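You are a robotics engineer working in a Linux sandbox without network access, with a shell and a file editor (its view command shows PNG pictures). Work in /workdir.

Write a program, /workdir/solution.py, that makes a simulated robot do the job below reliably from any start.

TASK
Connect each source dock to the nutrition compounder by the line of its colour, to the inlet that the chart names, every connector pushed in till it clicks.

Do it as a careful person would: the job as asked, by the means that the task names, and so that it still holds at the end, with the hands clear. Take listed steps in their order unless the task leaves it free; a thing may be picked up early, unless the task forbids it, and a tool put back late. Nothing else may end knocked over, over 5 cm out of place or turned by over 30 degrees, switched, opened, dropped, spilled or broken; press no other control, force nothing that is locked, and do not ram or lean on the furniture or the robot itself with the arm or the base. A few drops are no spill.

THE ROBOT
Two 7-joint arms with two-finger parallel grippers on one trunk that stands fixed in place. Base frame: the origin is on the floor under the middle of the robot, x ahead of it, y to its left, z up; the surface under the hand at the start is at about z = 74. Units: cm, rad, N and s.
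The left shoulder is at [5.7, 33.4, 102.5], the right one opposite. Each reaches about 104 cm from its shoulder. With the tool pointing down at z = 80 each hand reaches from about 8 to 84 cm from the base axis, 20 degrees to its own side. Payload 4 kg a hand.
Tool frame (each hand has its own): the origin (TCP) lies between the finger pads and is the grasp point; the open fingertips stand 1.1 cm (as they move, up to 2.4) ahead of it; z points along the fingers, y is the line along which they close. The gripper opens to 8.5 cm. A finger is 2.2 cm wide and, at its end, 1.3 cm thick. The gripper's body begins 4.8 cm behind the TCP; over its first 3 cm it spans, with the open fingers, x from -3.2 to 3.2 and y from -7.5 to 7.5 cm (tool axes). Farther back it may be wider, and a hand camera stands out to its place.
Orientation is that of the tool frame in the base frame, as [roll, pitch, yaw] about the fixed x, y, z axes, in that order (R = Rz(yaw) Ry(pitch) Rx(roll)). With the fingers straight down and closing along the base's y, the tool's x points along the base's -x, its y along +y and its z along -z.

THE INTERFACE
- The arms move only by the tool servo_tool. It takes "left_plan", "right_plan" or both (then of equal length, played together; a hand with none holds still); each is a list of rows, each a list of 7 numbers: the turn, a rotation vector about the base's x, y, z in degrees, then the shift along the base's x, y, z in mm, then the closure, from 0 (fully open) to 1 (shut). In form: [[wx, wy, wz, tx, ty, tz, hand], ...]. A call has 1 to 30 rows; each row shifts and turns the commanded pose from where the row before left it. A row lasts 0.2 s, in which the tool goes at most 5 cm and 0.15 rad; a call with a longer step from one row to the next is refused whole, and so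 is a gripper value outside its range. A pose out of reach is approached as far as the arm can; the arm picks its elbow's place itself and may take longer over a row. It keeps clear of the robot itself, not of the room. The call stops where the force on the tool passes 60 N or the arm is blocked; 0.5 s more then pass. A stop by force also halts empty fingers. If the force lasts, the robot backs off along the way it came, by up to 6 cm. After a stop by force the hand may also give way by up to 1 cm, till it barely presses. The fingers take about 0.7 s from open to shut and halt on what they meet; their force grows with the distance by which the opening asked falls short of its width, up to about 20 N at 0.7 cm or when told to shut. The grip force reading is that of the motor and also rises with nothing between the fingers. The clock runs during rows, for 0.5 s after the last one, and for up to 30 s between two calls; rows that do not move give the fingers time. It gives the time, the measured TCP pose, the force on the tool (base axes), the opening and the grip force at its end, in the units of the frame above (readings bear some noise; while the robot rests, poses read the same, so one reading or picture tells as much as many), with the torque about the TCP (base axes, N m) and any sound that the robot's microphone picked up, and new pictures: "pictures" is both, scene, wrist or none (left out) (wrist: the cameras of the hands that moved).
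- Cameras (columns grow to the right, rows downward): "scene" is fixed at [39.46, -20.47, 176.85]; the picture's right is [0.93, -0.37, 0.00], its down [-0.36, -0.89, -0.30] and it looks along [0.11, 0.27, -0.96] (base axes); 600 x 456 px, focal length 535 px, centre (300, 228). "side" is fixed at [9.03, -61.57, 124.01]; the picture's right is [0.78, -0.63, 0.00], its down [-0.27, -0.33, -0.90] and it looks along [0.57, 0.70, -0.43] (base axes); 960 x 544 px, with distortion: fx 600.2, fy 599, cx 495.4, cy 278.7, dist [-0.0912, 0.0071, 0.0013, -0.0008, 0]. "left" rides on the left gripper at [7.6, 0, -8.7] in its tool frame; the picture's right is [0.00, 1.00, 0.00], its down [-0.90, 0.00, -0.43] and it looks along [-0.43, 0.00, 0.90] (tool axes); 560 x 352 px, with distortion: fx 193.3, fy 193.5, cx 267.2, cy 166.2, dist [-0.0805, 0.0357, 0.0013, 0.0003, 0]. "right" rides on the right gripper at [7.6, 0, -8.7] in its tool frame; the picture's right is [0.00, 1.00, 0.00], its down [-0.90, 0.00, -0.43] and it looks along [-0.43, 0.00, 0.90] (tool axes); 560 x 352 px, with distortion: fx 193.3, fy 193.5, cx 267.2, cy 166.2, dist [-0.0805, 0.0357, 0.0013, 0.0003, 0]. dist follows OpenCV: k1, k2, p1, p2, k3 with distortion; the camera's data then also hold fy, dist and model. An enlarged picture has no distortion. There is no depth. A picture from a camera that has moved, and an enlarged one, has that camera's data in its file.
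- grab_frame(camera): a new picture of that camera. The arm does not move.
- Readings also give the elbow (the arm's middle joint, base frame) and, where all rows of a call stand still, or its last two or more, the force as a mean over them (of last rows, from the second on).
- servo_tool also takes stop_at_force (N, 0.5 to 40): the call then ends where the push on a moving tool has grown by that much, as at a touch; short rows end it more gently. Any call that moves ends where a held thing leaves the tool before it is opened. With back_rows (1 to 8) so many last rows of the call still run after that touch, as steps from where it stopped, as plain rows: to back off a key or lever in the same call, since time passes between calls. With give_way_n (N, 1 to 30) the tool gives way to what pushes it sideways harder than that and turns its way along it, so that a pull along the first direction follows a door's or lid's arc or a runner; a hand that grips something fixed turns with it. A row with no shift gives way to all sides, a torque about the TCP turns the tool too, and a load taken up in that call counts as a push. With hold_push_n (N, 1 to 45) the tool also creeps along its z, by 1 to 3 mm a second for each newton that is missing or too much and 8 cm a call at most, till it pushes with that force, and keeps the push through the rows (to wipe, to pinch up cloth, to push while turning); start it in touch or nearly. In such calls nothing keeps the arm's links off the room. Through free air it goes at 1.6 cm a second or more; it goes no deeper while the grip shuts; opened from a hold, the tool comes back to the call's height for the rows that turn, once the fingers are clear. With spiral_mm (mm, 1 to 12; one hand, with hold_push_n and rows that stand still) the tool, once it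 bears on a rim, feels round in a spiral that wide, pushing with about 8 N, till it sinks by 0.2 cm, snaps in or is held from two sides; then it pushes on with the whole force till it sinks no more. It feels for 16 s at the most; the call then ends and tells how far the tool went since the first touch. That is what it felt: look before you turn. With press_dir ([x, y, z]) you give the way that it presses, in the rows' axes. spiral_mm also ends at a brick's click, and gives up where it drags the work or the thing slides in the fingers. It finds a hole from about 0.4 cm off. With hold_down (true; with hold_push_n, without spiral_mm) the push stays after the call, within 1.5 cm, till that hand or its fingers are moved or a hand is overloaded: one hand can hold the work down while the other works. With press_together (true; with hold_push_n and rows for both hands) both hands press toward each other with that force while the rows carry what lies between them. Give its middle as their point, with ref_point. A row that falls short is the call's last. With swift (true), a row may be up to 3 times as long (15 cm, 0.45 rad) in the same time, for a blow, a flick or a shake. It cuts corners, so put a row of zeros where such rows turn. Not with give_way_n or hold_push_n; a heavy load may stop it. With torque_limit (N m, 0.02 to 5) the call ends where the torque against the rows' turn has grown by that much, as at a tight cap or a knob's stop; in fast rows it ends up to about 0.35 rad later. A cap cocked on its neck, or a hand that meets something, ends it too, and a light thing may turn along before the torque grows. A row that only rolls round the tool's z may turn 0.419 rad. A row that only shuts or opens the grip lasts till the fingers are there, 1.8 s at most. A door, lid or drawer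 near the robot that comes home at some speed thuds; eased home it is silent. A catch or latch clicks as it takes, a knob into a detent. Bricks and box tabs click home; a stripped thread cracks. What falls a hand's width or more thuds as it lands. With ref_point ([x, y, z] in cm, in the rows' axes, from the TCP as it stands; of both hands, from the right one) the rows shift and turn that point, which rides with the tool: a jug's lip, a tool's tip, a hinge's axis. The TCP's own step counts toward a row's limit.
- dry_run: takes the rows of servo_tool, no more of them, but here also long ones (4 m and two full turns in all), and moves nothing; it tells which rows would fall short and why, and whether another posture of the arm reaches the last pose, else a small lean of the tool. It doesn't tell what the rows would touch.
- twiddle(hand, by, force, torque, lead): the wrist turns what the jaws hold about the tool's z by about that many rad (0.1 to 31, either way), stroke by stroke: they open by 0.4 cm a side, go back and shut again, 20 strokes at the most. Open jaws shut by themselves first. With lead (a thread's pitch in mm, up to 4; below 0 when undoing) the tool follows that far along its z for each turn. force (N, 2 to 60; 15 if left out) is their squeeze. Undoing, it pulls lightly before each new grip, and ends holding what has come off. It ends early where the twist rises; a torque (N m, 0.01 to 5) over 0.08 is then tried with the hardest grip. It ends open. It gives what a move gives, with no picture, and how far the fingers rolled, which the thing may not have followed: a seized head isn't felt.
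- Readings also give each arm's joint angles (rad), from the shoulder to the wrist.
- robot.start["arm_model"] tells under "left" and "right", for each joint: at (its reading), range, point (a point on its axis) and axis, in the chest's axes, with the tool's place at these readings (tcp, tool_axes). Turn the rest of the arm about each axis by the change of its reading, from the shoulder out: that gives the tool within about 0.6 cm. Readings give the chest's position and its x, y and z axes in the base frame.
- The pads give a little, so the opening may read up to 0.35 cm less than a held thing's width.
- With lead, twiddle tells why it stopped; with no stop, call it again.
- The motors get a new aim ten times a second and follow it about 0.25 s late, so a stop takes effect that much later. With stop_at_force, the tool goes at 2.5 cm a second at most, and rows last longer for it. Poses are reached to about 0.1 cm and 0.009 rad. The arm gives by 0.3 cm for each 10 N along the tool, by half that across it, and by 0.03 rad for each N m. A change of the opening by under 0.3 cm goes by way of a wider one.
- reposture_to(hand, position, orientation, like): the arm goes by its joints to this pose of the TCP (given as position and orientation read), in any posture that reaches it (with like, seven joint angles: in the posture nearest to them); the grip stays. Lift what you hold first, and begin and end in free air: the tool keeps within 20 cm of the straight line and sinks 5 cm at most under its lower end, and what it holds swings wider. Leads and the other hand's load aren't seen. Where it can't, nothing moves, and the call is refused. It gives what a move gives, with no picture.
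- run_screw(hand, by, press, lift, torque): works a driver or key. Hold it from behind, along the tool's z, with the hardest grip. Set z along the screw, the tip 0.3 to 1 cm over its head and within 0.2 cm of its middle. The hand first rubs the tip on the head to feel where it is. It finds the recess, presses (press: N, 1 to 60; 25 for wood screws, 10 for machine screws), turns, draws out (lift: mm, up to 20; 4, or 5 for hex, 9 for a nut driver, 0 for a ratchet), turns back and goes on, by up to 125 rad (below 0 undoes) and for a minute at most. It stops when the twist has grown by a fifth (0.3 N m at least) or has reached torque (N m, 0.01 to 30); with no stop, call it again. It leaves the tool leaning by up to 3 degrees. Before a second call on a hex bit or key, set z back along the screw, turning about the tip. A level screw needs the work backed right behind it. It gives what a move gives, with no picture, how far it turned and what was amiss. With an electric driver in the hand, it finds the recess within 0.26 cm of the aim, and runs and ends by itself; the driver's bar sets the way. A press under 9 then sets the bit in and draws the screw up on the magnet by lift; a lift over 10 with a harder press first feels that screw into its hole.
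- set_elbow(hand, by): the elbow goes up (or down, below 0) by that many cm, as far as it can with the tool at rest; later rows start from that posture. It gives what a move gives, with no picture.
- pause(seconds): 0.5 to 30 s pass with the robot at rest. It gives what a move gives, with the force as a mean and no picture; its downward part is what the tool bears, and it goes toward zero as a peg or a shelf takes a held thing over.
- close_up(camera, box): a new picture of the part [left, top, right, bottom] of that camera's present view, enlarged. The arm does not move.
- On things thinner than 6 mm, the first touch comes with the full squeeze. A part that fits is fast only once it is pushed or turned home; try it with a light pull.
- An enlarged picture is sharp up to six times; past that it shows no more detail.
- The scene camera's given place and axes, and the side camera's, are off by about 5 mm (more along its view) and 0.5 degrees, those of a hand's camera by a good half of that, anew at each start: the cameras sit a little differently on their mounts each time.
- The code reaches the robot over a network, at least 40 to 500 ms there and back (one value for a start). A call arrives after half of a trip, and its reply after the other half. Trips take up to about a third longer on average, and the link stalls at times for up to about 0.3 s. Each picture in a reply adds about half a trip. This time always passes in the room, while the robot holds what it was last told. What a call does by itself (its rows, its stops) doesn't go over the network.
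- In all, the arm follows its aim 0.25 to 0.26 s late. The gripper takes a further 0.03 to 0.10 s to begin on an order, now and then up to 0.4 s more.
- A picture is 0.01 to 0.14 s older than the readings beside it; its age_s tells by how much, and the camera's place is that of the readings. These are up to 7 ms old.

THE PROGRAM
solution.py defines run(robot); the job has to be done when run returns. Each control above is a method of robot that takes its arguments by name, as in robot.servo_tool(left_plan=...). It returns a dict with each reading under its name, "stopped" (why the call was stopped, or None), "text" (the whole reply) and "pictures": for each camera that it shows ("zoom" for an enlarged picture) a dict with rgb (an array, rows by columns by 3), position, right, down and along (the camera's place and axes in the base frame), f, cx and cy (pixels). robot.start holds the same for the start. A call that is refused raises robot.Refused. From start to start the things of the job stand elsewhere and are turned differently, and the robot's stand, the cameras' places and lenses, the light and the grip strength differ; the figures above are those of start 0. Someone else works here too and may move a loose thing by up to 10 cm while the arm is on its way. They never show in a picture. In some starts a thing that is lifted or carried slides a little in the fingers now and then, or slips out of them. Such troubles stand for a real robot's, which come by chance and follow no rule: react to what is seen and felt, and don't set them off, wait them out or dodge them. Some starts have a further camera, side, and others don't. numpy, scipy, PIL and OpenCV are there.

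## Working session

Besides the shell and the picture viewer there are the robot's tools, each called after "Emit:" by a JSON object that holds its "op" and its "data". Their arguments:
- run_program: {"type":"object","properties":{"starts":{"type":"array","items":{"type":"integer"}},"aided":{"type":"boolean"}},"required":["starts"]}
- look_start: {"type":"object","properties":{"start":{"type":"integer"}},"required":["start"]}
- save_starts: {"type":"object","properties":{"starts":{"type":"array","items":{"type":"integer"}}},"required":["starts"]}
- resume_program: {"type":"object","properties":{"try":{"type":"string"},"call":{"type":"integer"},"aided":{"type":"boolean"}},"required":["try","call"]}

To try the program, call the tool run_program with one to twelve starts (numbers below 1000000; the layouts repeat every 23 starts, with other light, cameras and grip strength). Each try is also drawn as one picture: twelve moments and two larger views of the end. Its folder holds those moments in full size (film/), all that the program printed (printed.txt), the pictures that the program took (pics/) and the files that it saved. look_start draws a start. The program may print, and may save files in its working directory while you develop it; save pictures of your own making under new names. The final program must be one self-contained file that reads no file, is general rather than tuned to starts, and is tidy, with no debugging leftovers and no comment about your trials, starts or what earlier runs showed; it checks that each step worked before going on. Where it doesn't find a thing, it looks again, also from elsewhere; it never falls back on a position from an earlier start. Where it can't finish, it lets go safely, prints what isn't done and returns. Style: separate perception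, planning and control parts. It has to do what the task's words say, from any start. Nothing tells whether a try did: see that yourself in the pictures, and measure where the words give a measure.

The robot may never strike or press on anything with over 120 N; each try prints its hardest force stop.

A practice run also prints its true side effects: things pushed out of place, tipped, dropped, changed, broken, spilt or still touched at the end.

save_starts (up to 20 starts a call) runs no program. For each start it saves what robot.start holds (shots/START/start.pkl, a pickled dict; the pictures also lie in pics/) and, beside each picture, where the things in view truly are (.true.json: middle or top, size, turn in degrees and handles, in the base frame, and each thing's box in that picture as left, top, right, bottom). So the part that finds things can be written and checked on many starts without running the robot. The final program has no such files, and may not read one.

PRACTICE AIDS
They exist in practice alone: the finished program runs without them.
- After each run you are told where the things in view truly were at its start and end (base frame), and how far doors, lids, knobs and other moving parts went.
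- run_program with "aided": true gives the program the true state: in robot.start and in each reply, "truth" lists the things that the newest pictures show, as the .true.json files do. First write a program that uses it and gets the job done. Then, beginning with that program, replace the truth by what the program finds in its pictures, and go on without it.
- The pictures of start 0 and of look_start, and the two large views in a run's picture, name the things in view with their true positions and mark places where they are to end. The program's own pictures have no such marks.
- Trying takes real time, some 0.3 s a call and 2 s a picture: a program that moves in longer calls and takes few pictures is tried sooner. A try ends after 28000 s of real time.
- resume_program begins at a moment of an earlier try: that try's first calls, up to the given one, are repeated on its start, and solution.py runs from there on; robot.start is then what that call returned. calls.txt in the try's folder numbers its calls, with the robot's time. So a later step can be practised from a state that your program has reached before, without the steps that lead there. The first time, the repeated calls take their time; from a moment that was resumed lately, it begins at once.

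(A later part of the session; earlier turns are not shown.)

View /workdir/runs/003_start0/film.png

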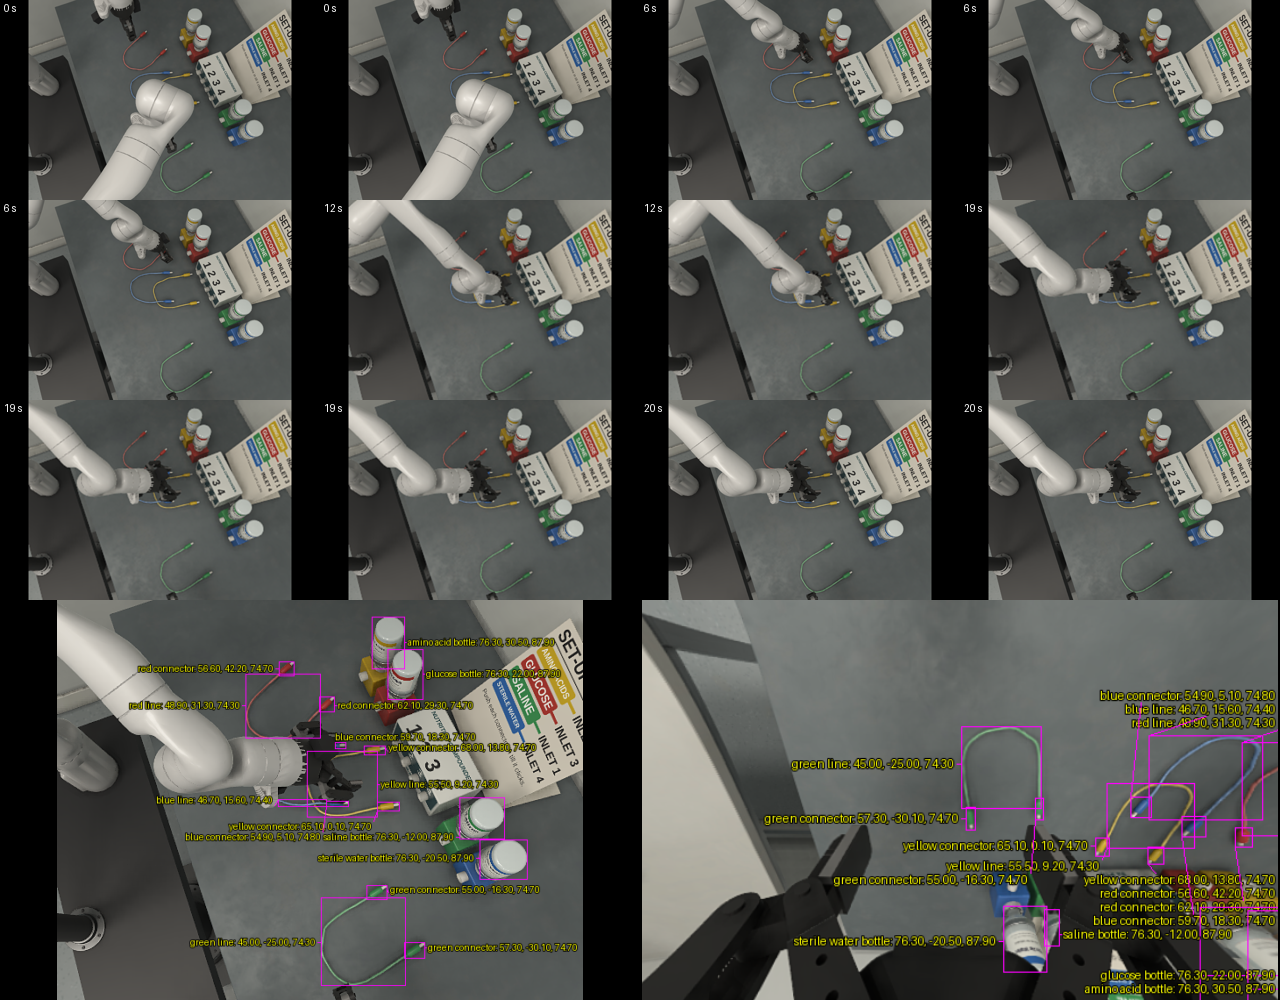

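```bash
cd /workdir; cat > dev/mont.py <<'E'
import sys, cv2, numpy as np, glob, os
out=sys.argv[1]; cols=int(sys.argv[2]); fs=sys.argv[3:]
W,H=560,352
if 'CELL' in os.environ: W,H=map(int,os.environ['CELL'].split('x'))
ims=[]
for f in fs:
    im=cv2.imread(f); s=min(W/im.shape[1],H/im.shape[0]); im=cv2.resize(im,None,fx=s,fy=s,interpolation=cv2.INTER_AREA if s<1 else cv2.INTER_CUBIC)
    c=np.zeros((H,W,3),np.uint8); c[:im.shape[0],:im.shape[1]]=im[:H,:W]
    cv2.putText(c,os.path.basename(f)[:-4],(3,14),0,.5,(0,255,255),1); ims.append(c)
while len(ims)%cols: ims.append(ims[0]*0)
cv2.imwrite(out,np.vstack([np.hstack(ims[i:i+cols]) for i in range(0,len(ims),cols)]))
E
cd runs/003_start0/pics; python3 /workdir/dev/mont.py /workdir/dev/m.png 3 003_left.png 004_zoom.png 005_zoom.png 006_zoom.png 008_left.png 009_zoom.png 010_zoom.png 012_left.png 013_zoom.png 018_left.png 020_zoom.png 007_zoom.png;  CELL=800x500 python3 /workdir/dev/mont.py /workdir/dev/m2.png 2 014_zoom.png 015_zoom.png 016_zoom.png 017_zoom.png
```

```text
(no output)
```

View /workdir/dev/m.png

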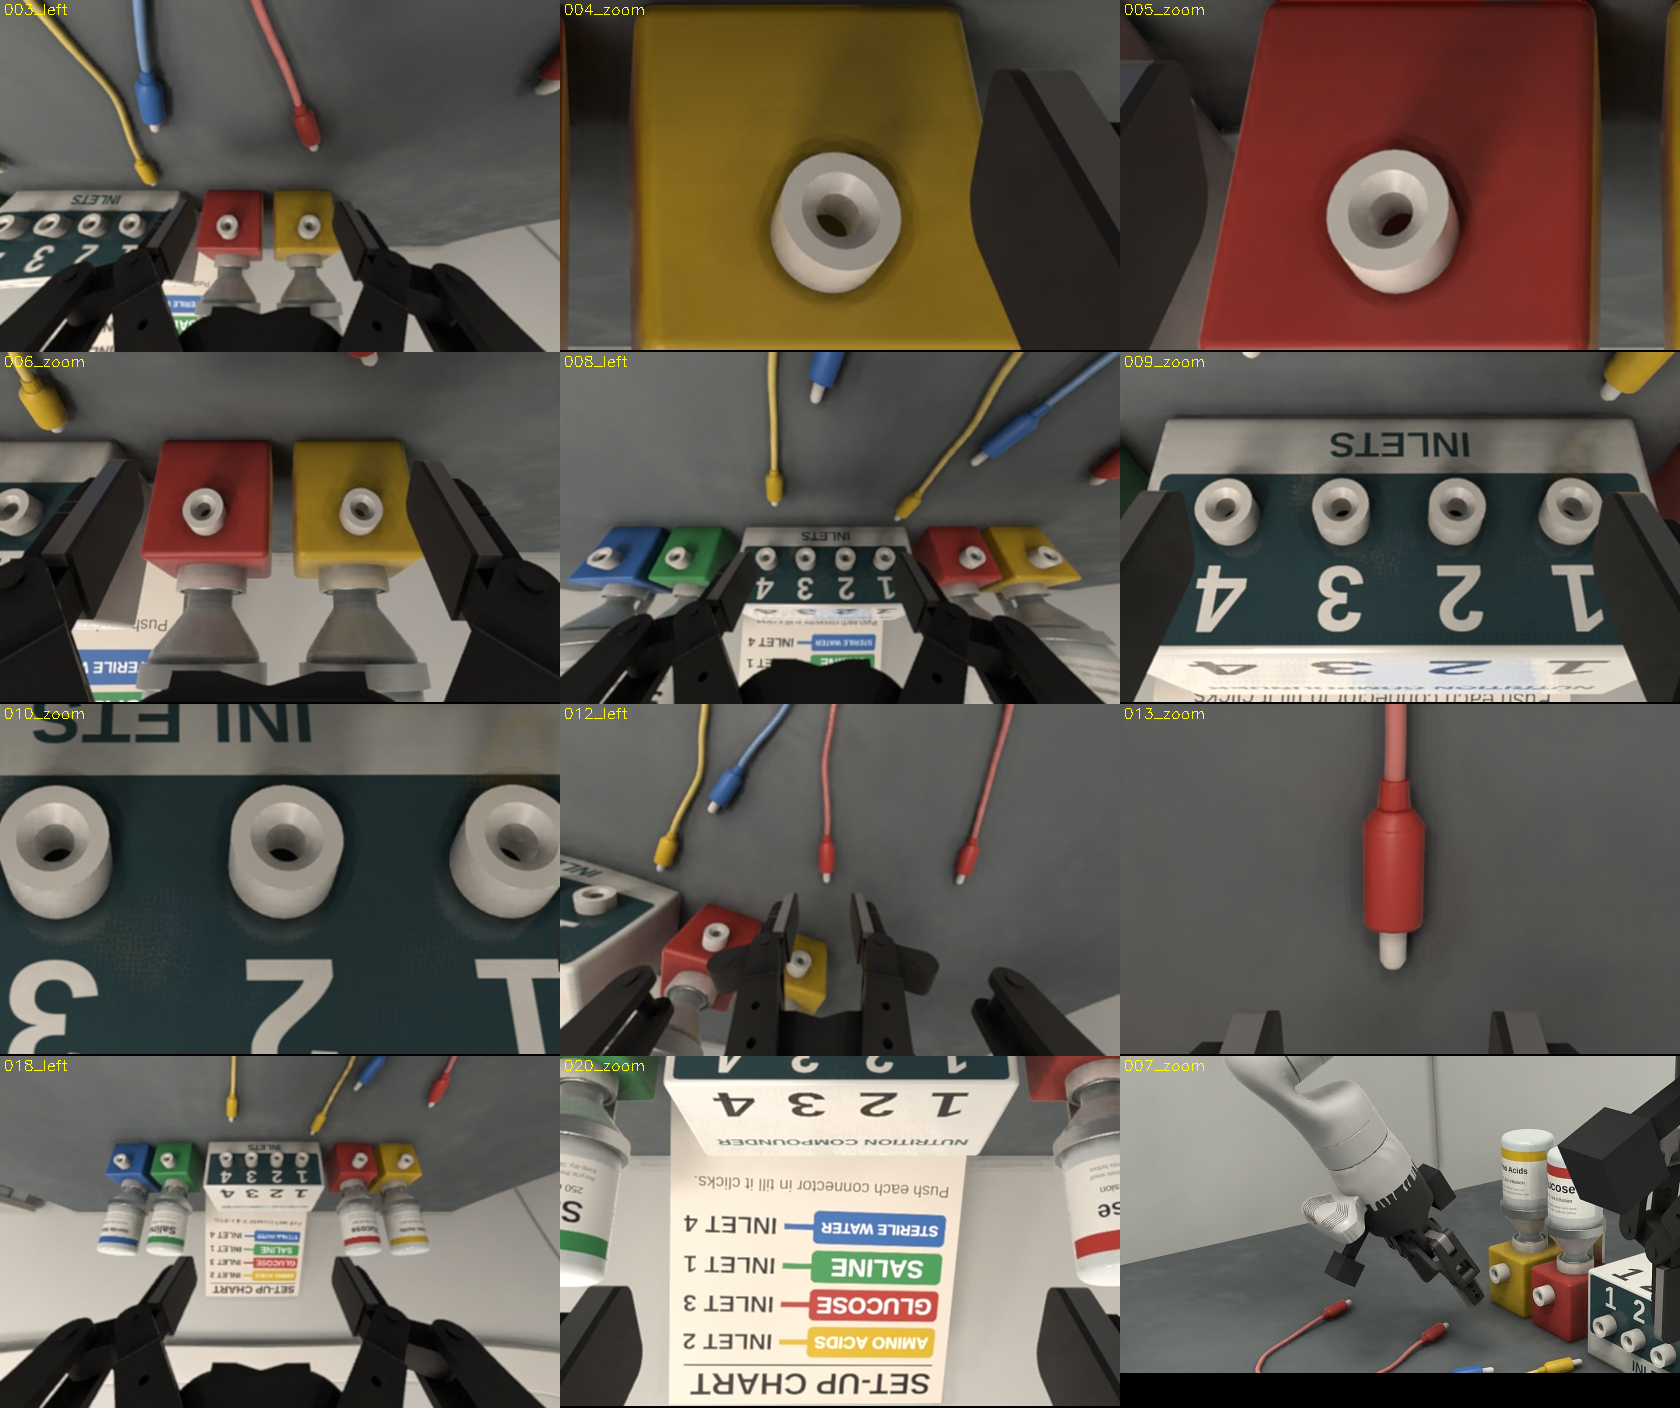

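View /workdir/dev/m2.png

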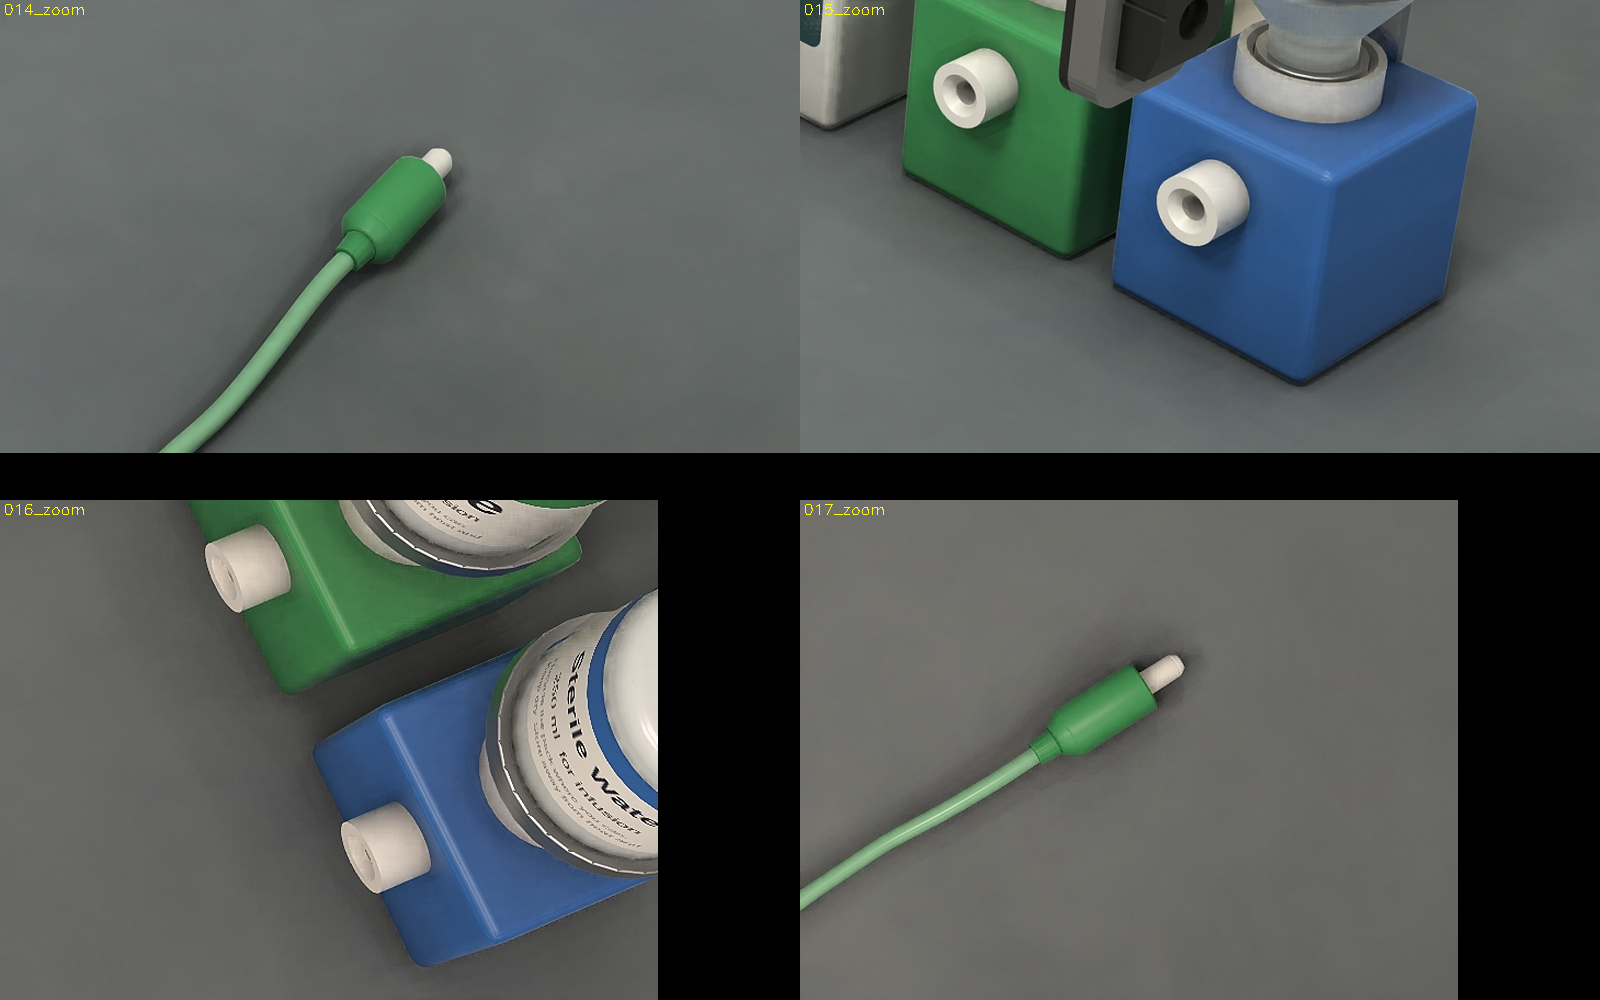

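```bash
cd /workdir; cat > dev/tri.py <<'E'
import json, numpy as np
D='runs/003_start0/pics/'
def ray(n,u,v):
    c=json.load(open(D+n+'.json'))
    d=np.array(c['right'])*(u-c['cx'])/c['f']+np.array(c['down'])*(v-c['cy'])/c.get('fy',c['f'])+np.array(c['along'])
    return np.array(c['position']),d/np.linalg.norm(d)
def tri(*o):
    A=np.zeros((3,3));b=np.zeros(3)
    for p,d in [ray(*a) for a in o]:
        M=np.eye(3)-np.outer(d,d);A+=M;b+=M@p
    P=np.linalg.solve(A,b)
    return P.round(2),[round(float(np.linalg.norm(np.cross(P-p,d))),2) for p,d in [ray(*a) for a in o]]
s=960/800
print('blue',tri(('015_zoom',(1187-800)*s,207*s),('016_zoom',361*600/658,(858-500)*600/658)))
print('green',tri(('015_zoom',(962-800)*s,92*s),('016_zoom',223*600/658,(577-500)*600/658)))
print('red',tri(('005_zoom',268,209),('008_left',977-560,556-352)))
print('yel',tri(('004_zoom',280,208),('008_left',1047-560,554-352)))
print('in2',tri(('010_zoom',286,833-704),('018_left',275,1158-1056)))
print('in1',tri(('010_zoom',517,833-704),('003_left',128,222)))
E
python3 dev/tri.py
```

```text
blue (array([ 71.93, -19.49,  78.48]), [0.75, 0.75])
green (array([ 71.96, -10.89,  78.49]), [0.79, 0.79])
red (array([71.33, 21.77, 79.21]), [0.02, 0.02])
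yel (array([72.08, 30.64, 78.82]), [0.15, 0.15])
in2 (array([71.7 ,  6.98, 78.99]), [0.16, 0.16])
in1 (array([71.17, 11.49, 79.02]), [0.18, 0.18])
```

```bash
cd /workdir; cat > dev/xlib.py <<'E'
import numpy as np, os, time, pickle, sys
from scipy.spatial.transform import Rotation as Rot

DOWN = np.diag([-1.0, 1.0, -1.0])
def ori(tilt, yaw=0, roll=0):
    return (Rot.from_euler('z', yaw, degrees=True) * Rot.from_euler('x', roll, degrees=True) * Rot.from_euler('y', -tilt, degrees=True)).as_matrix() @ DOWN

class R:
    def __init__(s, robot):
        s.r = robot; s.last = robot.start; s.grip = {'left': 0, 'right': 0}; s.log=[]
    def pose(s, h):
        return np.array(s.last[h + '_position']), Rot.from_euler('xyz', s.last[h + '_orientation']).as_matrix()
    def show(s,h,tag=''):
        o=s.last
        extra=[l for l in o['text'].split('\n') if not l.startswith(('left_','right_','chest','time','left joints','right joints'))]
        print(tag,h,o[h+'_position'],'F',o[h+'_ft_force'],'T',o[h+'_torque'],'open',o[h+'_opening'],o[h+'_grasp_force'],'stop',o['stopped'],'t',o['time'],extra, [k for k in o if not k.startswith(('left','right','chest','time','text','stopped','truth','pictures'))])
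    def rows(s,h,rows,**kw):
        s.last = s.r.servo_tool(**{h + '_plan': [list(map(float, r)) for r in rows]}, **kw); s.show(h,'rows'); s.log.append(s.last); return s.last
    def move(s, h, p, Rm=None, grip=None, step=4.0, **kw):
        p0, R0 = s.pose(h)
        if Rm is None: Rm = R0
        if grip is not None: s.grip[h] = grip
        w = Rot.from_matrix(Rm @ R0.T).as_rotvec(); d = np.array(p) - p0
        n = int(max(1, np.ceil(np.linalg.norm(d) / step), np.ceil(np.linalg.norm(w) / 0.12)))
        rows = [[*np.degrees(w / n), *(d * 10 / n), s.grip[h]]] * n
        s.last = s.r.servo_tool(**{h + '_plan': [list(map(float, r)) for r in rows]}, **kw)
        s.log.append(s.last)
        p1, R1 = s.pose(h)
        s.show(h,'move'); print('      err', np.round(p1 - p, 2), np.round(np.degrees(Rot.from_matrix(R1 @ Rm.T).as_rotvec()), 2), 'q', s.last[h + '_joint angles'])
        return s.last
    def close(s,h,g,**kw):
        s.grip[h]=g
        return s.rows(h,[[0,0,0,0,0,0,g]],**kw)
    def zoom(s, cam, P, mag=6, pic=None):
        if cam in ('left','right'):
            p,Rm=s.pose(cam); pic=dict(s.r.start['pictures'][cam])
            pic.update(position=p+Rm@[7.6,0,-8.7],right=Rm[:,1],down=Rm@[-.902,0,-.4315],along=Rm@[-.4315,0,.902])
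        else: pic=s.r.start['pictures'][cam]
        v = np.array(P) - pic['position']
        u = pic['cx'] + pic['f'] * (v @ pic['right']) / (v @ pic['along']); w = pic['cy'] + pic['f'] * (v @ pic['down']) / (v @ pic['along'])
        H, W = pic['rgb'].shape[:2]
        u=np.clip(u,W/mag/2,W-W/mag/2); w=np.clip(w,H/mag/2,H-H/mag/2)
        box = [int(u - W / mag / 2), int(w - H / mag / 2), int(u + W / mag / 2), int(w + H / mag / 2)]
        z = s.r.close_up(camera=cam, box=box)
        z['cam']=cam; z['reading']={k:v for k,v in s.last.items() if k!='pictures'}; s.log.append(z)
        return z
    def truth(s,c):
        t=s.r.grab_frame(camera='scene').get('truth',[])
        for x in t:
            if x['name'].startswith(c): print('   ',x)
        return t
    def save(s): pickle.dump(s.log,open('log.pkl','wb'))
E
cat > solution.py <<'E'
import sys; sys.path.insert(0,'/workdir/dev')
from xlib import *
def run(robot):
    r = R(robot)
    r.move('right', [45, -45, 100], ori(20))
    for p,o in [([58,5,85],ori(35)),([58,18,84],ori(30,-25)),([58,-6,86],ori(40,10,-20)),([58,18,86],ori(30,10,20)),([60,5,95],ori(10)),([60,24,82],ori(30))]:
        r.move('left',p,o,pictures='wrist')
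        r.zoom('left',[71.5,5,79],2)
        r.zoom('left',[71.5,26,79],3)
    r.save()
    c=np.array([62.1,29.3,74.75]); yaw=23
    a=np.array([np.cos(np.radians(yaw)),np.sin(np.radians(yaw)),0])
    O=ori(25,yaw)
    g=c+a*(0.95-2.35)+[0,0,2.05]
    r.move('left',g-O[:,2]*5,O,grip=0.65,pictures='wrist')
    r.zoom('left',c,4)
    r.move('left',g+[0,0,-0.6],O,stop_at_force=4)
    p,_=r.pose('left')
    r.move('left',p+[0,0,0.15],O)
    r.zoom('left',c,6)
    r.close('left',1.0,pictures='wrist')
    r.zoom('left',c,6)
    r.zoom('side',c,6)
    p,_=r.pose('left')
    r.move('left',p+[0,0,7],O,pictures='both')
    r.truth('red')
    r.zoom('left',c+[0,0,7],6)
    r.zoom('side',c+[0,0,7],6)
    O=ori(25)
    r.move('left',[63,3,84],O,pictures='both')
    r.truth('red')
    r.move('left',[66.5,2.9,p[2]-74.75+79],O,pictures='both')
    r.truth('red')
    r.zoom('left',[69,2.9,79],5)
    r.zoom('side',[69,2.9,79],6)
    r.move('left',[70.5,2.9,p[2]-74.75+79],O,stop_at_force=5,step=0.3)
    r.zoom('side',[69,2.9,79],6)
    for k in range(6):
        r.rows('left',[[0,0,0,2,0,0,1]],)
    r.zoom('side',[69,2.9,79],6)
    r.truth('red')
    r.save()
E
```

```text
(no output)
```

Emit:
{"op": "run_program", "data": {"starts": [0], "aided": true}}

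```text
start 0: the program ran to its end; ended at 54 s after 47 calls; force stops 0; side effects: feed red b is still touched; picture: runs/004_start0/film.png
truly, at the start (base frame, cm): yellow line middle [55.5, 9.2, 74.3]; yellow connector middle [68.0, 13.8, 74.7], turned -102.0 degrees; yellow connector middle [65.1, 0.1, 74.7], turned -102.0 degrees; red line middle [48.9, 31.3, 74.3]; red connector middle [56.6, 42.2, 74.7], turned -67.0 degrees; red connector middle [62.1, 29.3, 74.7], turned -67.0 degrees; green line middle [45.0, -25.0, 74.3]; green connector middle [55.0, -16.3, 74.7], turned -81.0 degrees; green connector middle [57.3, -30.1, 74.7], turned -80.0 degrees; blue line middle [46.7, 15.6, 74.4]; blue connector middle [59.7, 18.3, 74.7], turned -110.0 degrees; blue connector middle [54.9, 5.1, 74.8], turned -110.0 degrees; amino acid bottle middle [76.3, 30.5, 87.9], turned -90.0 degrees; glucose bottle middle [76.3, 22.0, 87.9], turned -90.0 degrees; saline bottle middle [76.3, -12.0, 87.9], turned -90.0 degrees; sterile water bottle middle [76.3, -20.5, 87.9], turned -90.0 degrees
truly, at the end (base frame, cm): yellow line middle [55.5, 9.2, 74.3]; yellow connector middle [68.0, 13.8, 74.7], turned -102.0 degrees; yellow connector middle [65.1, 0.1, 74.7], turned -102.0 degrees; red line middle [55.6, 11.5, 75.9]; red connector middle [57.0, 29.2, 74.8], turned -29.0 degrees; red connector middle [70.1, 2.8, 79.0], turned -90.0 degrees; green line middle [45.0, -25.0, 74.3]; green connector middle [55.0, -16.3, 74.7], turned -81.0 degrees; green connector middle [57.3, -30.1, 74.7], turned -80.0 degrees; blue line middle [46.7, 15.6, 74.4]; blue connector middle [59.7, 18.3, 74.8], turned -110.0 degrees; blue connector middle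 [54.9, 5.1, 74.8], turned -110.0 degrees; saline bottle middle [76.3, -12.0, 87.9], turned -90.0 degrees; glucose bottle middle [76.3, 22.0, 87.9], turned -90.0 degrees; sterile water bottle middle [76.3, -20.5, 87.9], turned -90.0 degrees; set-up chart middle [96.0, 2.5, 88.1], turned -97.0 degrees
1.5, 4.3], 'yaw': -37.0, 'tilt': 88, 'foot_top_z': [73.8, 75.8]}
    {'name': 'red connector', 'centre': [64.5, 3.0, 82.0], 'size': [1.5, 1.5, 4.3], 'yaw': -90.0, 'tilt': 90, 'foot_top_z': [81.2, 82.8]}
move left [66.51, 2.9, 80.93] F [0.2, -0.5, 0.2] T [0.0, -0.03, 0.03] open 1.46 19.8 stop None t 42.3 [] []
      err [ 0.01  0.   -0.02] [ 0.02 -0.21  0.04] q [0.145, 1.059, -0.85, 1.386, 1.339, 0.944, 1.731]
    {'name': 'red line', 'centre': [54.2, 12.1, 75.8], 'corners': [[65.4, 2.9, 79.0], [55.5, 27.3, 74.9], [50.2, 19.0, 74.6], [55.4, 4.3, 76.6]], 'top_z': 79.0}
    {'name': 'red connector', 'centre': [57.0, 29.5, 74.8], 'size': [1.5, 1.5, 4.3], 'yaw': -33.0, 'tilt': 87, 'foot_top_z': [73.8, 75.8]}
    {'name': 'red connector', 'centre': [68.0, 2.9, 79.1], 'size': [1.5, 1.5, 4.3], 'yaw': -90.0, 'tilt': 90, 'foot_top_z': [78.3, 79.9]}
move left [68.07, 2.82, 80.95] F [1.8, -1.6, 0.1] T [0.0, -0.02, -0.04] open 1.46 19.6 stop stopped in row 8 (left hand): the force on the tool changed by as much as was asked; the commanded pose now lies on the row's line, as far along as the tool got t 46.6 ["stopped in row 8 (left hand): the force on the tool changed by as much as was asked; the commanded pose now lies on the row's line, as far along as the tool got"] []
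      err [-2.43 -0.08  0.  ] [-0.08  0.19 -0.36] q [0.145, 1.082, -0.855, 1.321, 1.314, 0.955, 1.798]
rows left [68.08, 2.82, 80.98] F [-2.4, -0.6, -0.2] T [-0.03, 0.03, -0.05] open 1.46 20.3 stop None t 48.1 [] []
rows left [68.09, 2.82, 81.0] F [-6.1, 0.6, -0.3] T [-0.02, 0.1, -0.02] open 1.46 19.5 stop None t 49.2 [] []
rows left [68.12, 2.81, 80.98] F [-8.3, 0.5, 0.4] T [0.0, 0.16, -0.03] open 1.46 19.6 stop None t 50.2 [] []
rows left [68.22, 2.78, 80.99] F [-11.3, 1.5, 1.9] T [0.05, 0.14, 0.08] open 1.46 18.9 stop None t 51.2 [] []
rows left [68.56, 2.8, 80.93] F [-9.9, 1.2, 0.6] T [0.02, 0.18, 0.02] open 1.46 19.8 stop None t 52.2 ['heard: snap'] ['heard']
rows left [68.67, 2.77, 80.95] F [-10.9, 0.4, 1.6] T [0.05, 0.18, 0.04] open 1.46 19.7 stop None t 53.2 [] []
    {'name': 'red line', 'centre': [55.6, 11.5, 75.9], 'corners': [[67.5, 2.8, 79.0], [55.7, 26.9, 74.9], [50.9, 17.7, 74.7], [57.4, 3.8, 76.8]], 'top_z': 79.0}
    {'name': 'red connector', 'centre': [57.0, 29.2, 74.8], 'size': [1.5, 1.5, 4.3], 'yaw': -29.0, 'tilt': 87, 'foot_top_z': [73.9, 75.7]}
    {'name': 'red connector', 'centre': [70.1, 2.8, 79.0], 'size': [1.5, 1.5, 4.3], 'yaw': -90.0, 'tilt': 90, 'foot_top_z': [78.2, 79.8]}
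```

```bash
cd /workdir; cut -c1-260 runs/004_start0/printed.txt | sed -n 12,36p; cd runs/004_start0/pics; ls *.png | tr '\n' ' '; python3 /workdir/dev/mont.py /workdir/dev/m.png 3 $(ls *.png | tail -n 18)
```

```text
      err [-0.07  0.03  0.09] [ 0.2  -0.03 -0.06] q [0.045, 0.934, -1.14, 1.189, 0.977, 1.4, 2.068]
move left [60.04, 24.05, 82.04] F [0.2, -1.3, 0.0] T [0.04, 0.0, -0.01] open 8.51 0.2 stop None t 24.0 [] []
      err [0.04 0.05 0.04] [ 0.03 -0.19 -0.07] q [-0.314, 0.81, -0.81, 2.004, 1.737, 0.634, 1.414]
move left [58.89, 27.95, 81.34] F [0.1, -0.9, 0.3] T [-0.02, 0.01, -0.01] open 2.95 0.0 stop None t 26.8 [] []
      err [0.02 0.02 0.01] [0.1  0.25 0.15] q [-0.26, 0.813, -0.773, 1.909, 1.44, 0.792, 1.306]
move left [60.84, 28.6, 76.59] F [0.4, 0.1, 0.3] T [0.02, 0.04, -0.02] open 2.95 0.1 stop stopped in row 2 (left hand): the force on the tool changed by as much as was asked; the commanded pose now lies on the row's line, as far along as the tool got t 30.8 ["
      err [ 0.03 -0.15  0.39] [-0.04 -0.12  0.03] q [-0.239, 0.925, -0.71, 1.874, 1.581, 0.757, 1.218]
move left [60.65, 28.66, 76.69] F [0.0, 0.1, 0.4] T [-0.01, 0.02, 0.0] open 2.95 0.0 stop None t 31.8 [] []
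      err [-0.19  0.06 -0.05] [-0.04 -0.12  0.03] q [-0.241, 0.922, -0.712, 1.88, 1.581, 0.756, 1.216]
rows left [60.68, 28.65, 76.7] F [0.0, -0.4, 0.2] T [0.02, -0.03, -0.01] open 1.46 19.1 stop None t 33.7 [] []
move left [60.76, 28.74, 83.71] F [-0.6, 0.9, -0.6] T [-0.03, -0.01, 0.0] open 1.46 19.7 stop None t 36.0 [] []
      err [0.08 0.09 0.01] [-0.29  0.21 -0.08] q [-0.302, 0.792, -0.803, 1.838, 1.34, 0.805, 1.454]
    {'name': 'red line', 'centre': [49.3, 31.3, 76.9], 'corners': [[59.7, 28.3, 81.8], [54.1, 41.4, 74.8], [43.6, 33.8, 74.5], [48.8, 25.1, 78.3]], 'top_z': 81.8}
    {'name': 'red connector', 'centre': [56.5, 42.4, 74.8], 'size': [1.5, 1.5, 4.3], 'yaw': -67.0, 'tilt': 90, 'foot_top_z': [73.8, 75.7]}
    {'name': 'red connector', 'centre': [62.2, 29.3, 81.8], 'size': [1.5, 1.5, 4.3], 'yaw': -67.0, 'tilt': 90, 'foot_top_z': [81.0, 82.5]}
move left [62.95, 2.98, 83.87] F [0.6, 0.8, 0.0] T [0.01, -0.02, 0.0] open 1.46 20.0 stop None t 40.1 [] []
      err [-0.05 -0.02 -0.13] [ 0.02 -0.21 -0.08] q [0.133, 0.974, -0.885, 1.494, 1.319, 0.969, 1.669]
    {'name': 'red line', 'centre': [52.2, 12.8, 77.1], 'corners': [[61.8, 3.0, 82.0], [55.4, 27.9, 74.8], [49.5, 20.0, 74.8], [52.2, 5.0, 78.9]], 'top_z': 82.0}
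    {'name': 'red connector', 'centre': [57.0, 30.0, 74.8], 'size': [1.5, 1.5, 4.3], 'yaw': -37.0, 'tilt': 88, 'foot_top_z': [73.8, 75.8]}
    {'name': 'red connector', 'centre': [64.5, 3.0, 82.0], 'size': [1.5, 1.5, 4.3], 'yaw': -90.0, 'tilt': 90, 'foot_top_z': [81.2, 82.8]}
move left [66.51, 2.9, 80.93] F [0.2, -0.5, 0.2] T [0.0, -0.03, 0.03] open 1.46 19.8 stop None t 42.3 [] []
      err [ 0.01  0.   -0.02] [ 0.02 -0.21  0.04] q [0.145, 1.059, -0.85, 1.386, 1.339, 0.944, 1.731]
    {'name': 'red line', 'centre': [54.2, 12.1, 75.8], 'corners': [[65.4, 2.9, 79.0], [55.5, 27.3, 74.9], [50.2, 19.0, 74.6], [55.4, 4.3, 76.6]], 'top_z': 79.0}
    {'name': 'red connector', 'centre': [57.0, 29.5, 74.8], 'size': [1.5, 1.5, 4.3], 'yaw': -33.0, 'tilt': 87, 'foot_top_z': [73.8, 75.8]}
    {'name': 'red connector', 'centre': [68.0, 2.9, 79.1], 'size': [1.5, 1.5, 4.3], 'yaw': -90.0, 'tilt': 90, 'foot_top_z': [78.3, 79.9]}
000_left.png 000_right.png 000_scene.png 000_side.png 002_left.png 004_zoom.png 005_zoom.png 006_left.png 007_zoom.png 008_zoom.png 009_left.png 011_zoom.png 012_zoom.png 013_left.png 014_zoom.png 015_zoom.png 016_left.png 018_zoom.png 019_zoom.png 020_left.png 021_zoom.png 022_zoom.png 023_left.png 025_zoom.png 028_zoom.png 030_left.png 031_zoom.png 032_zoom.png 033_left.png 033_scene.png 034_scene.png 035_zoom.png 036_zoom.png 037_left.png 037_scene.png 038_scene.png 039_left.png 039_scene.png 040_scene.png 041_zoom.png 042_zoom.png 044_zoom.png 052_zoom.png 054_scene.png 
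```

View /workdir/dev/m.png

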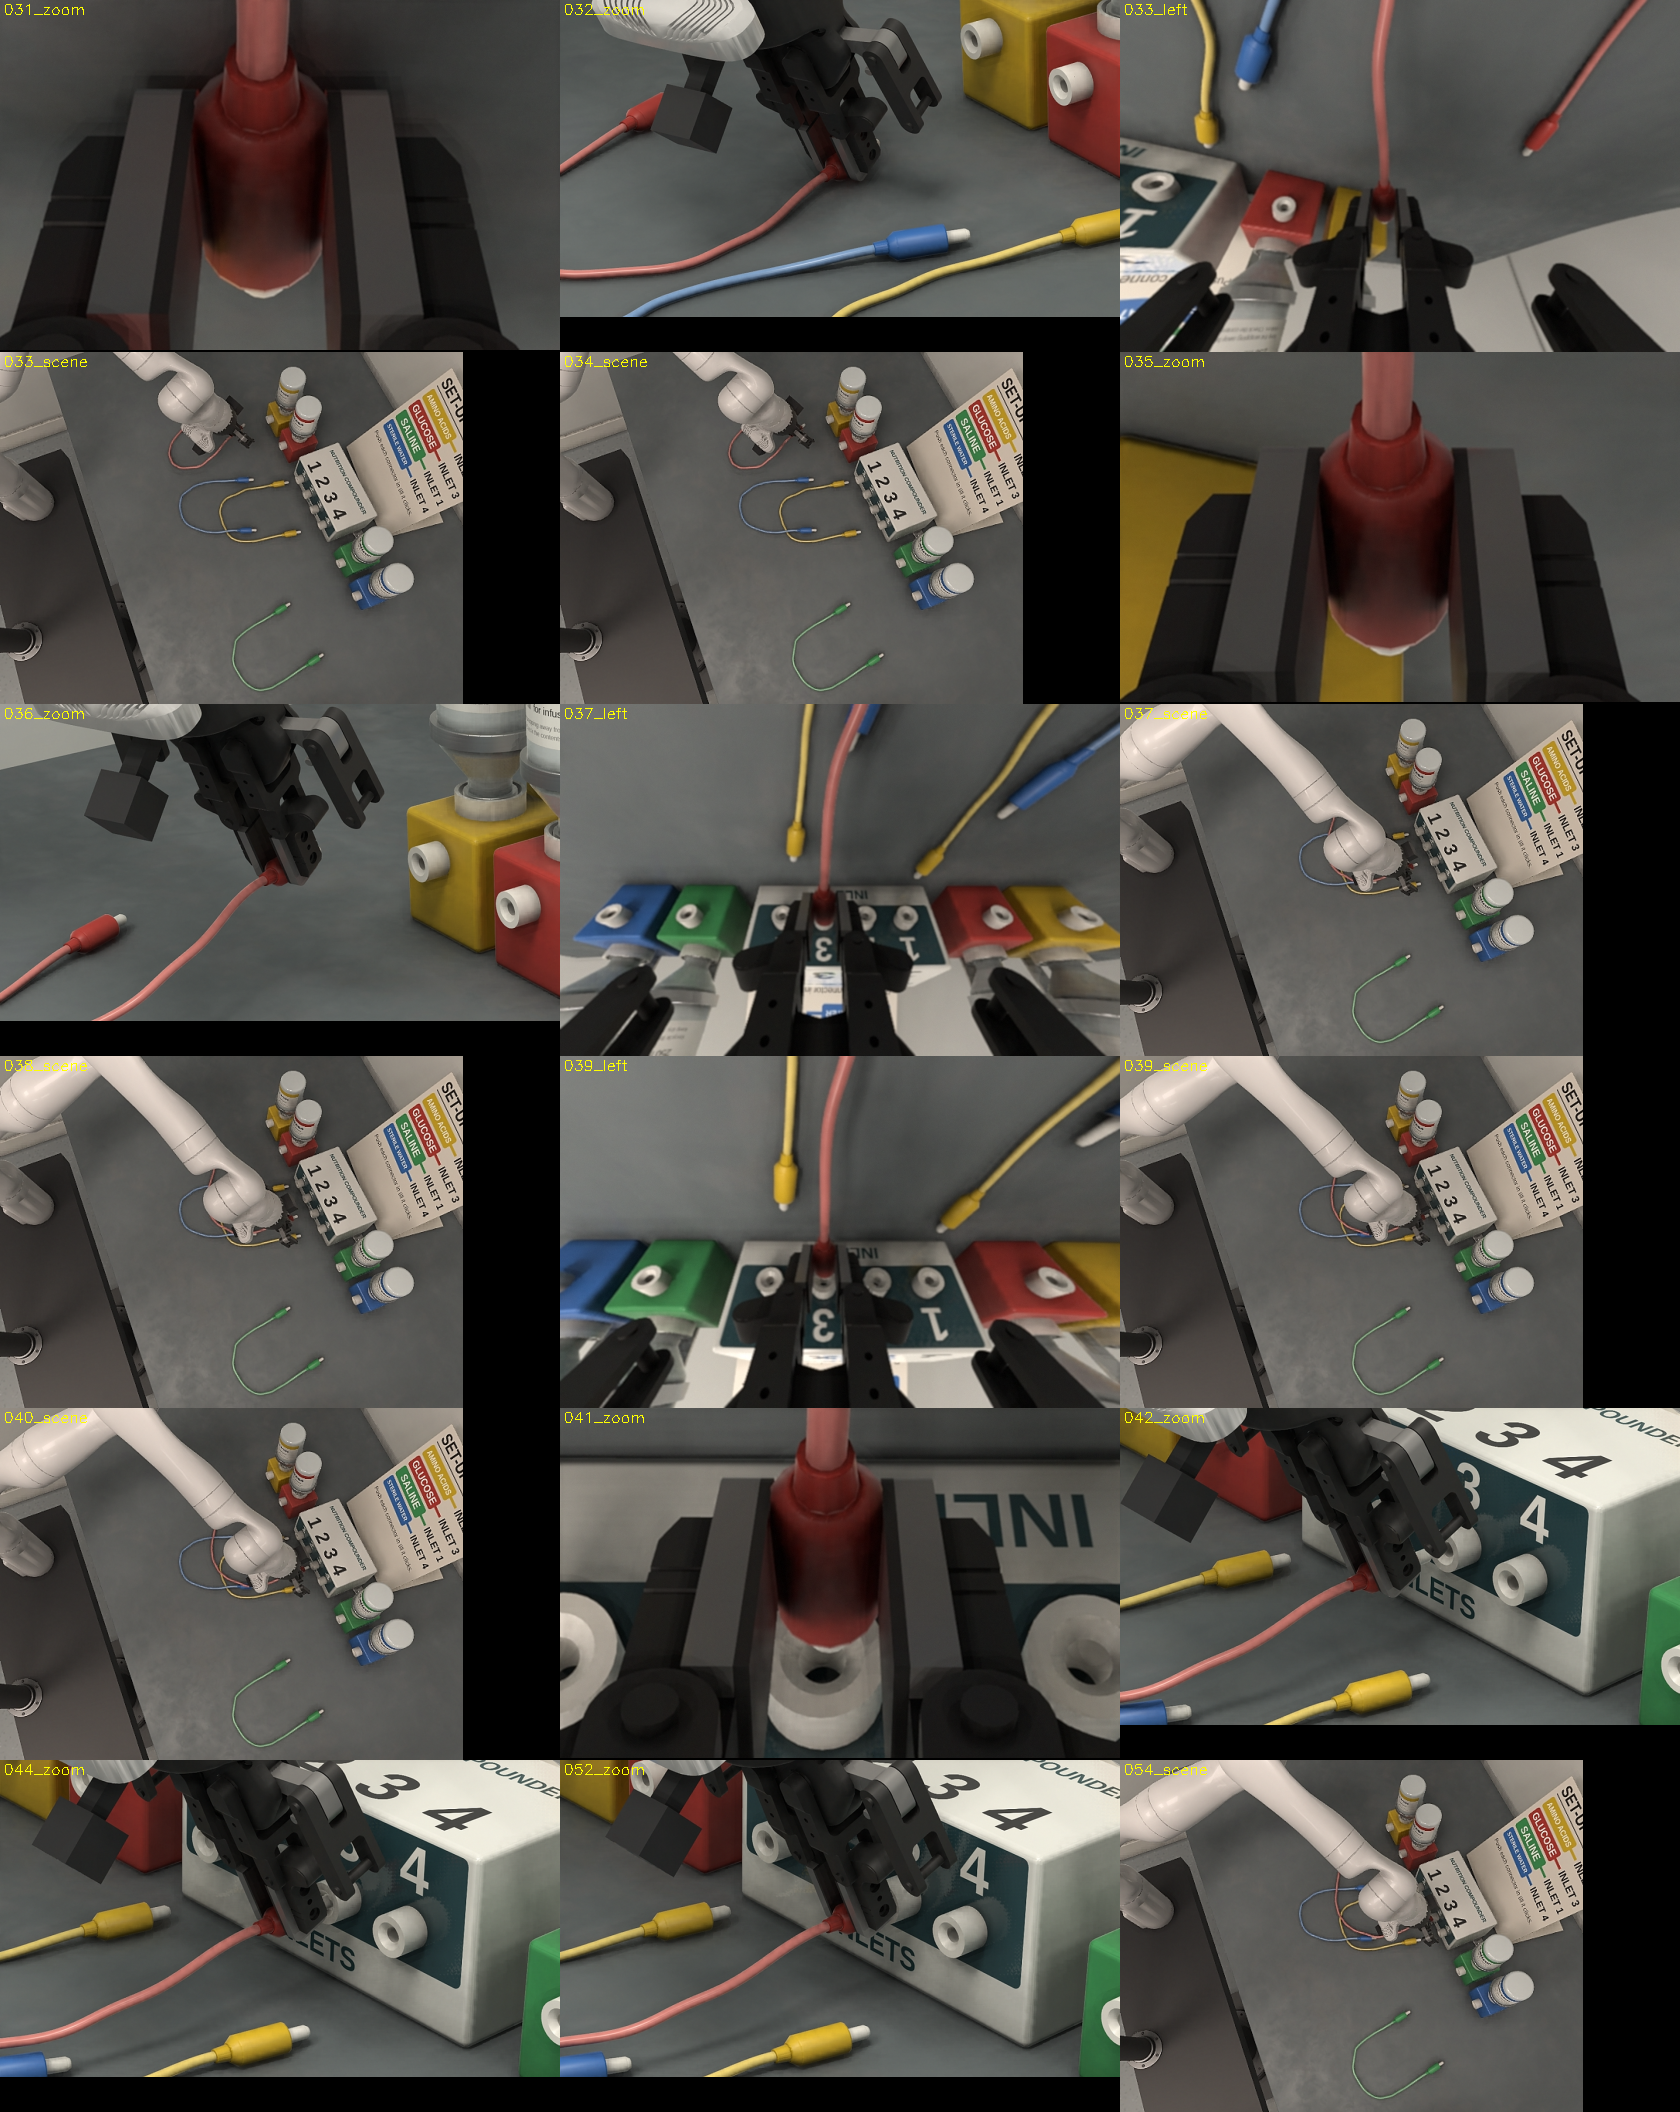

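```bash
cd /workdir; cat > solution.py <<'E'
import sys; sys.path.insert(0,'/workdir/dev')
from xlib import *
def run(robot):
    r = R(robot)
    T=robot.start['truth']
    b={t['name']:t['centre'][1] for t in T if 'bottle' in t['name']}
    y0=b['glucose bottle']-17 if 'glucose bottle' in b else b['saline bottle']+17
    S={'yellow':(y0+25.5,y0+2.2),'red':(y0+17,y0-2.2),'green':(y0-17,y0+6.6),'blue':(y0-25.5,y0-6.6)}
    park={'left':[40,50,100],'right':[40,-50,100]}
    for h in park: r.move(h,park[h],ori(25))
    first=True
    for col in ['red','yellow','green','blue']:
        for k in range(2):
            T=robot.grab_frame(camera='scene')['truth']
            cs=[t for t in T if t['name']==col+' connector' and t['centre'][2]<77.5]
            print(col,[(t['centre'],t['yaw']+90,t['tilt']) for t in T if 'connector' in t['name']])
            if k==0:
                mid=np.mean([t['centre'][1] for t in cs]); sg=np.sign(np.mean(S[col])-mid)
                t=max(cs,key=lambda t:sg*t['centre'][1]); ys=max(S[col],key=lambda y:sg*y); other=[y for y in S[col] if y!=ys][0]
            else:
                t=cs[0]; ys=other
            c=np.array(t['centre']); yaw=(t['yaw']+90+180)%360-180
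            h='left' if c[1]+ys-0.3*yaw>0 else 'right'
            a=np.array([np.cos(np.radians(yaw)),np.sin(np.radians(yaw)),0])
            O=ori(25,yaw); g=c+a*(0.95-2.35)+[0,0,2.0]
            r.move(h,g-O[:,2]*4+[0,0,10],O,grip=0.68)
            r.move(h,g-O[:,2]*4,O,pictures='wrist')
            r.move(h,g,O,stop_at_force=4)
            r.close(h,1.0)
            p,_=r.pose(h); dz=p[2]-c[2]
            r.move(h,p+[-2,0,10],O)
            O=ori(25)
            r.move(h,[60,ys,89],O)
            r.move(h,[66.5,ys,79+dz],O,pictures='both')
            r.truth(col)
            r.move(h,[66.5,ys,79+dz],O)
            if first:
                for i in range(10):
                    r.rows(h,[[0,0,0,15 if i==0 else 2,0,0,1]]+[[0,0,0,0,0,0,1]]*2)
                r.truth(col)
                for i in range(8):
                    r.rows(h,[[0,0,0,-1.5,0,0,1]]+[[0,0,0,0,0,0,1]]*2)
                r.truth(col)
            else:
                r.rows(h,[[0,0,0,2,0,0,1]]*20,stop_at_force=18)
                r.rows(h,[[0,0,0,-3,0,0,1]]+[[0,0,0,0,0,0,1]]*2)
            r.close(h,0.68)
            p,_=r.pose(h)
            r.move(h,p-O[:,2]*4,O,pictures='wrist')
            r.zoom(h,[70,ys,79],4)
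            r.truth(col)
            r.move(h,p+[-8,0,14],O)
            r.move(h,park[h],O)
            first=False
    r.truth('')
    r.save()
E
```

```text
(no output)
```

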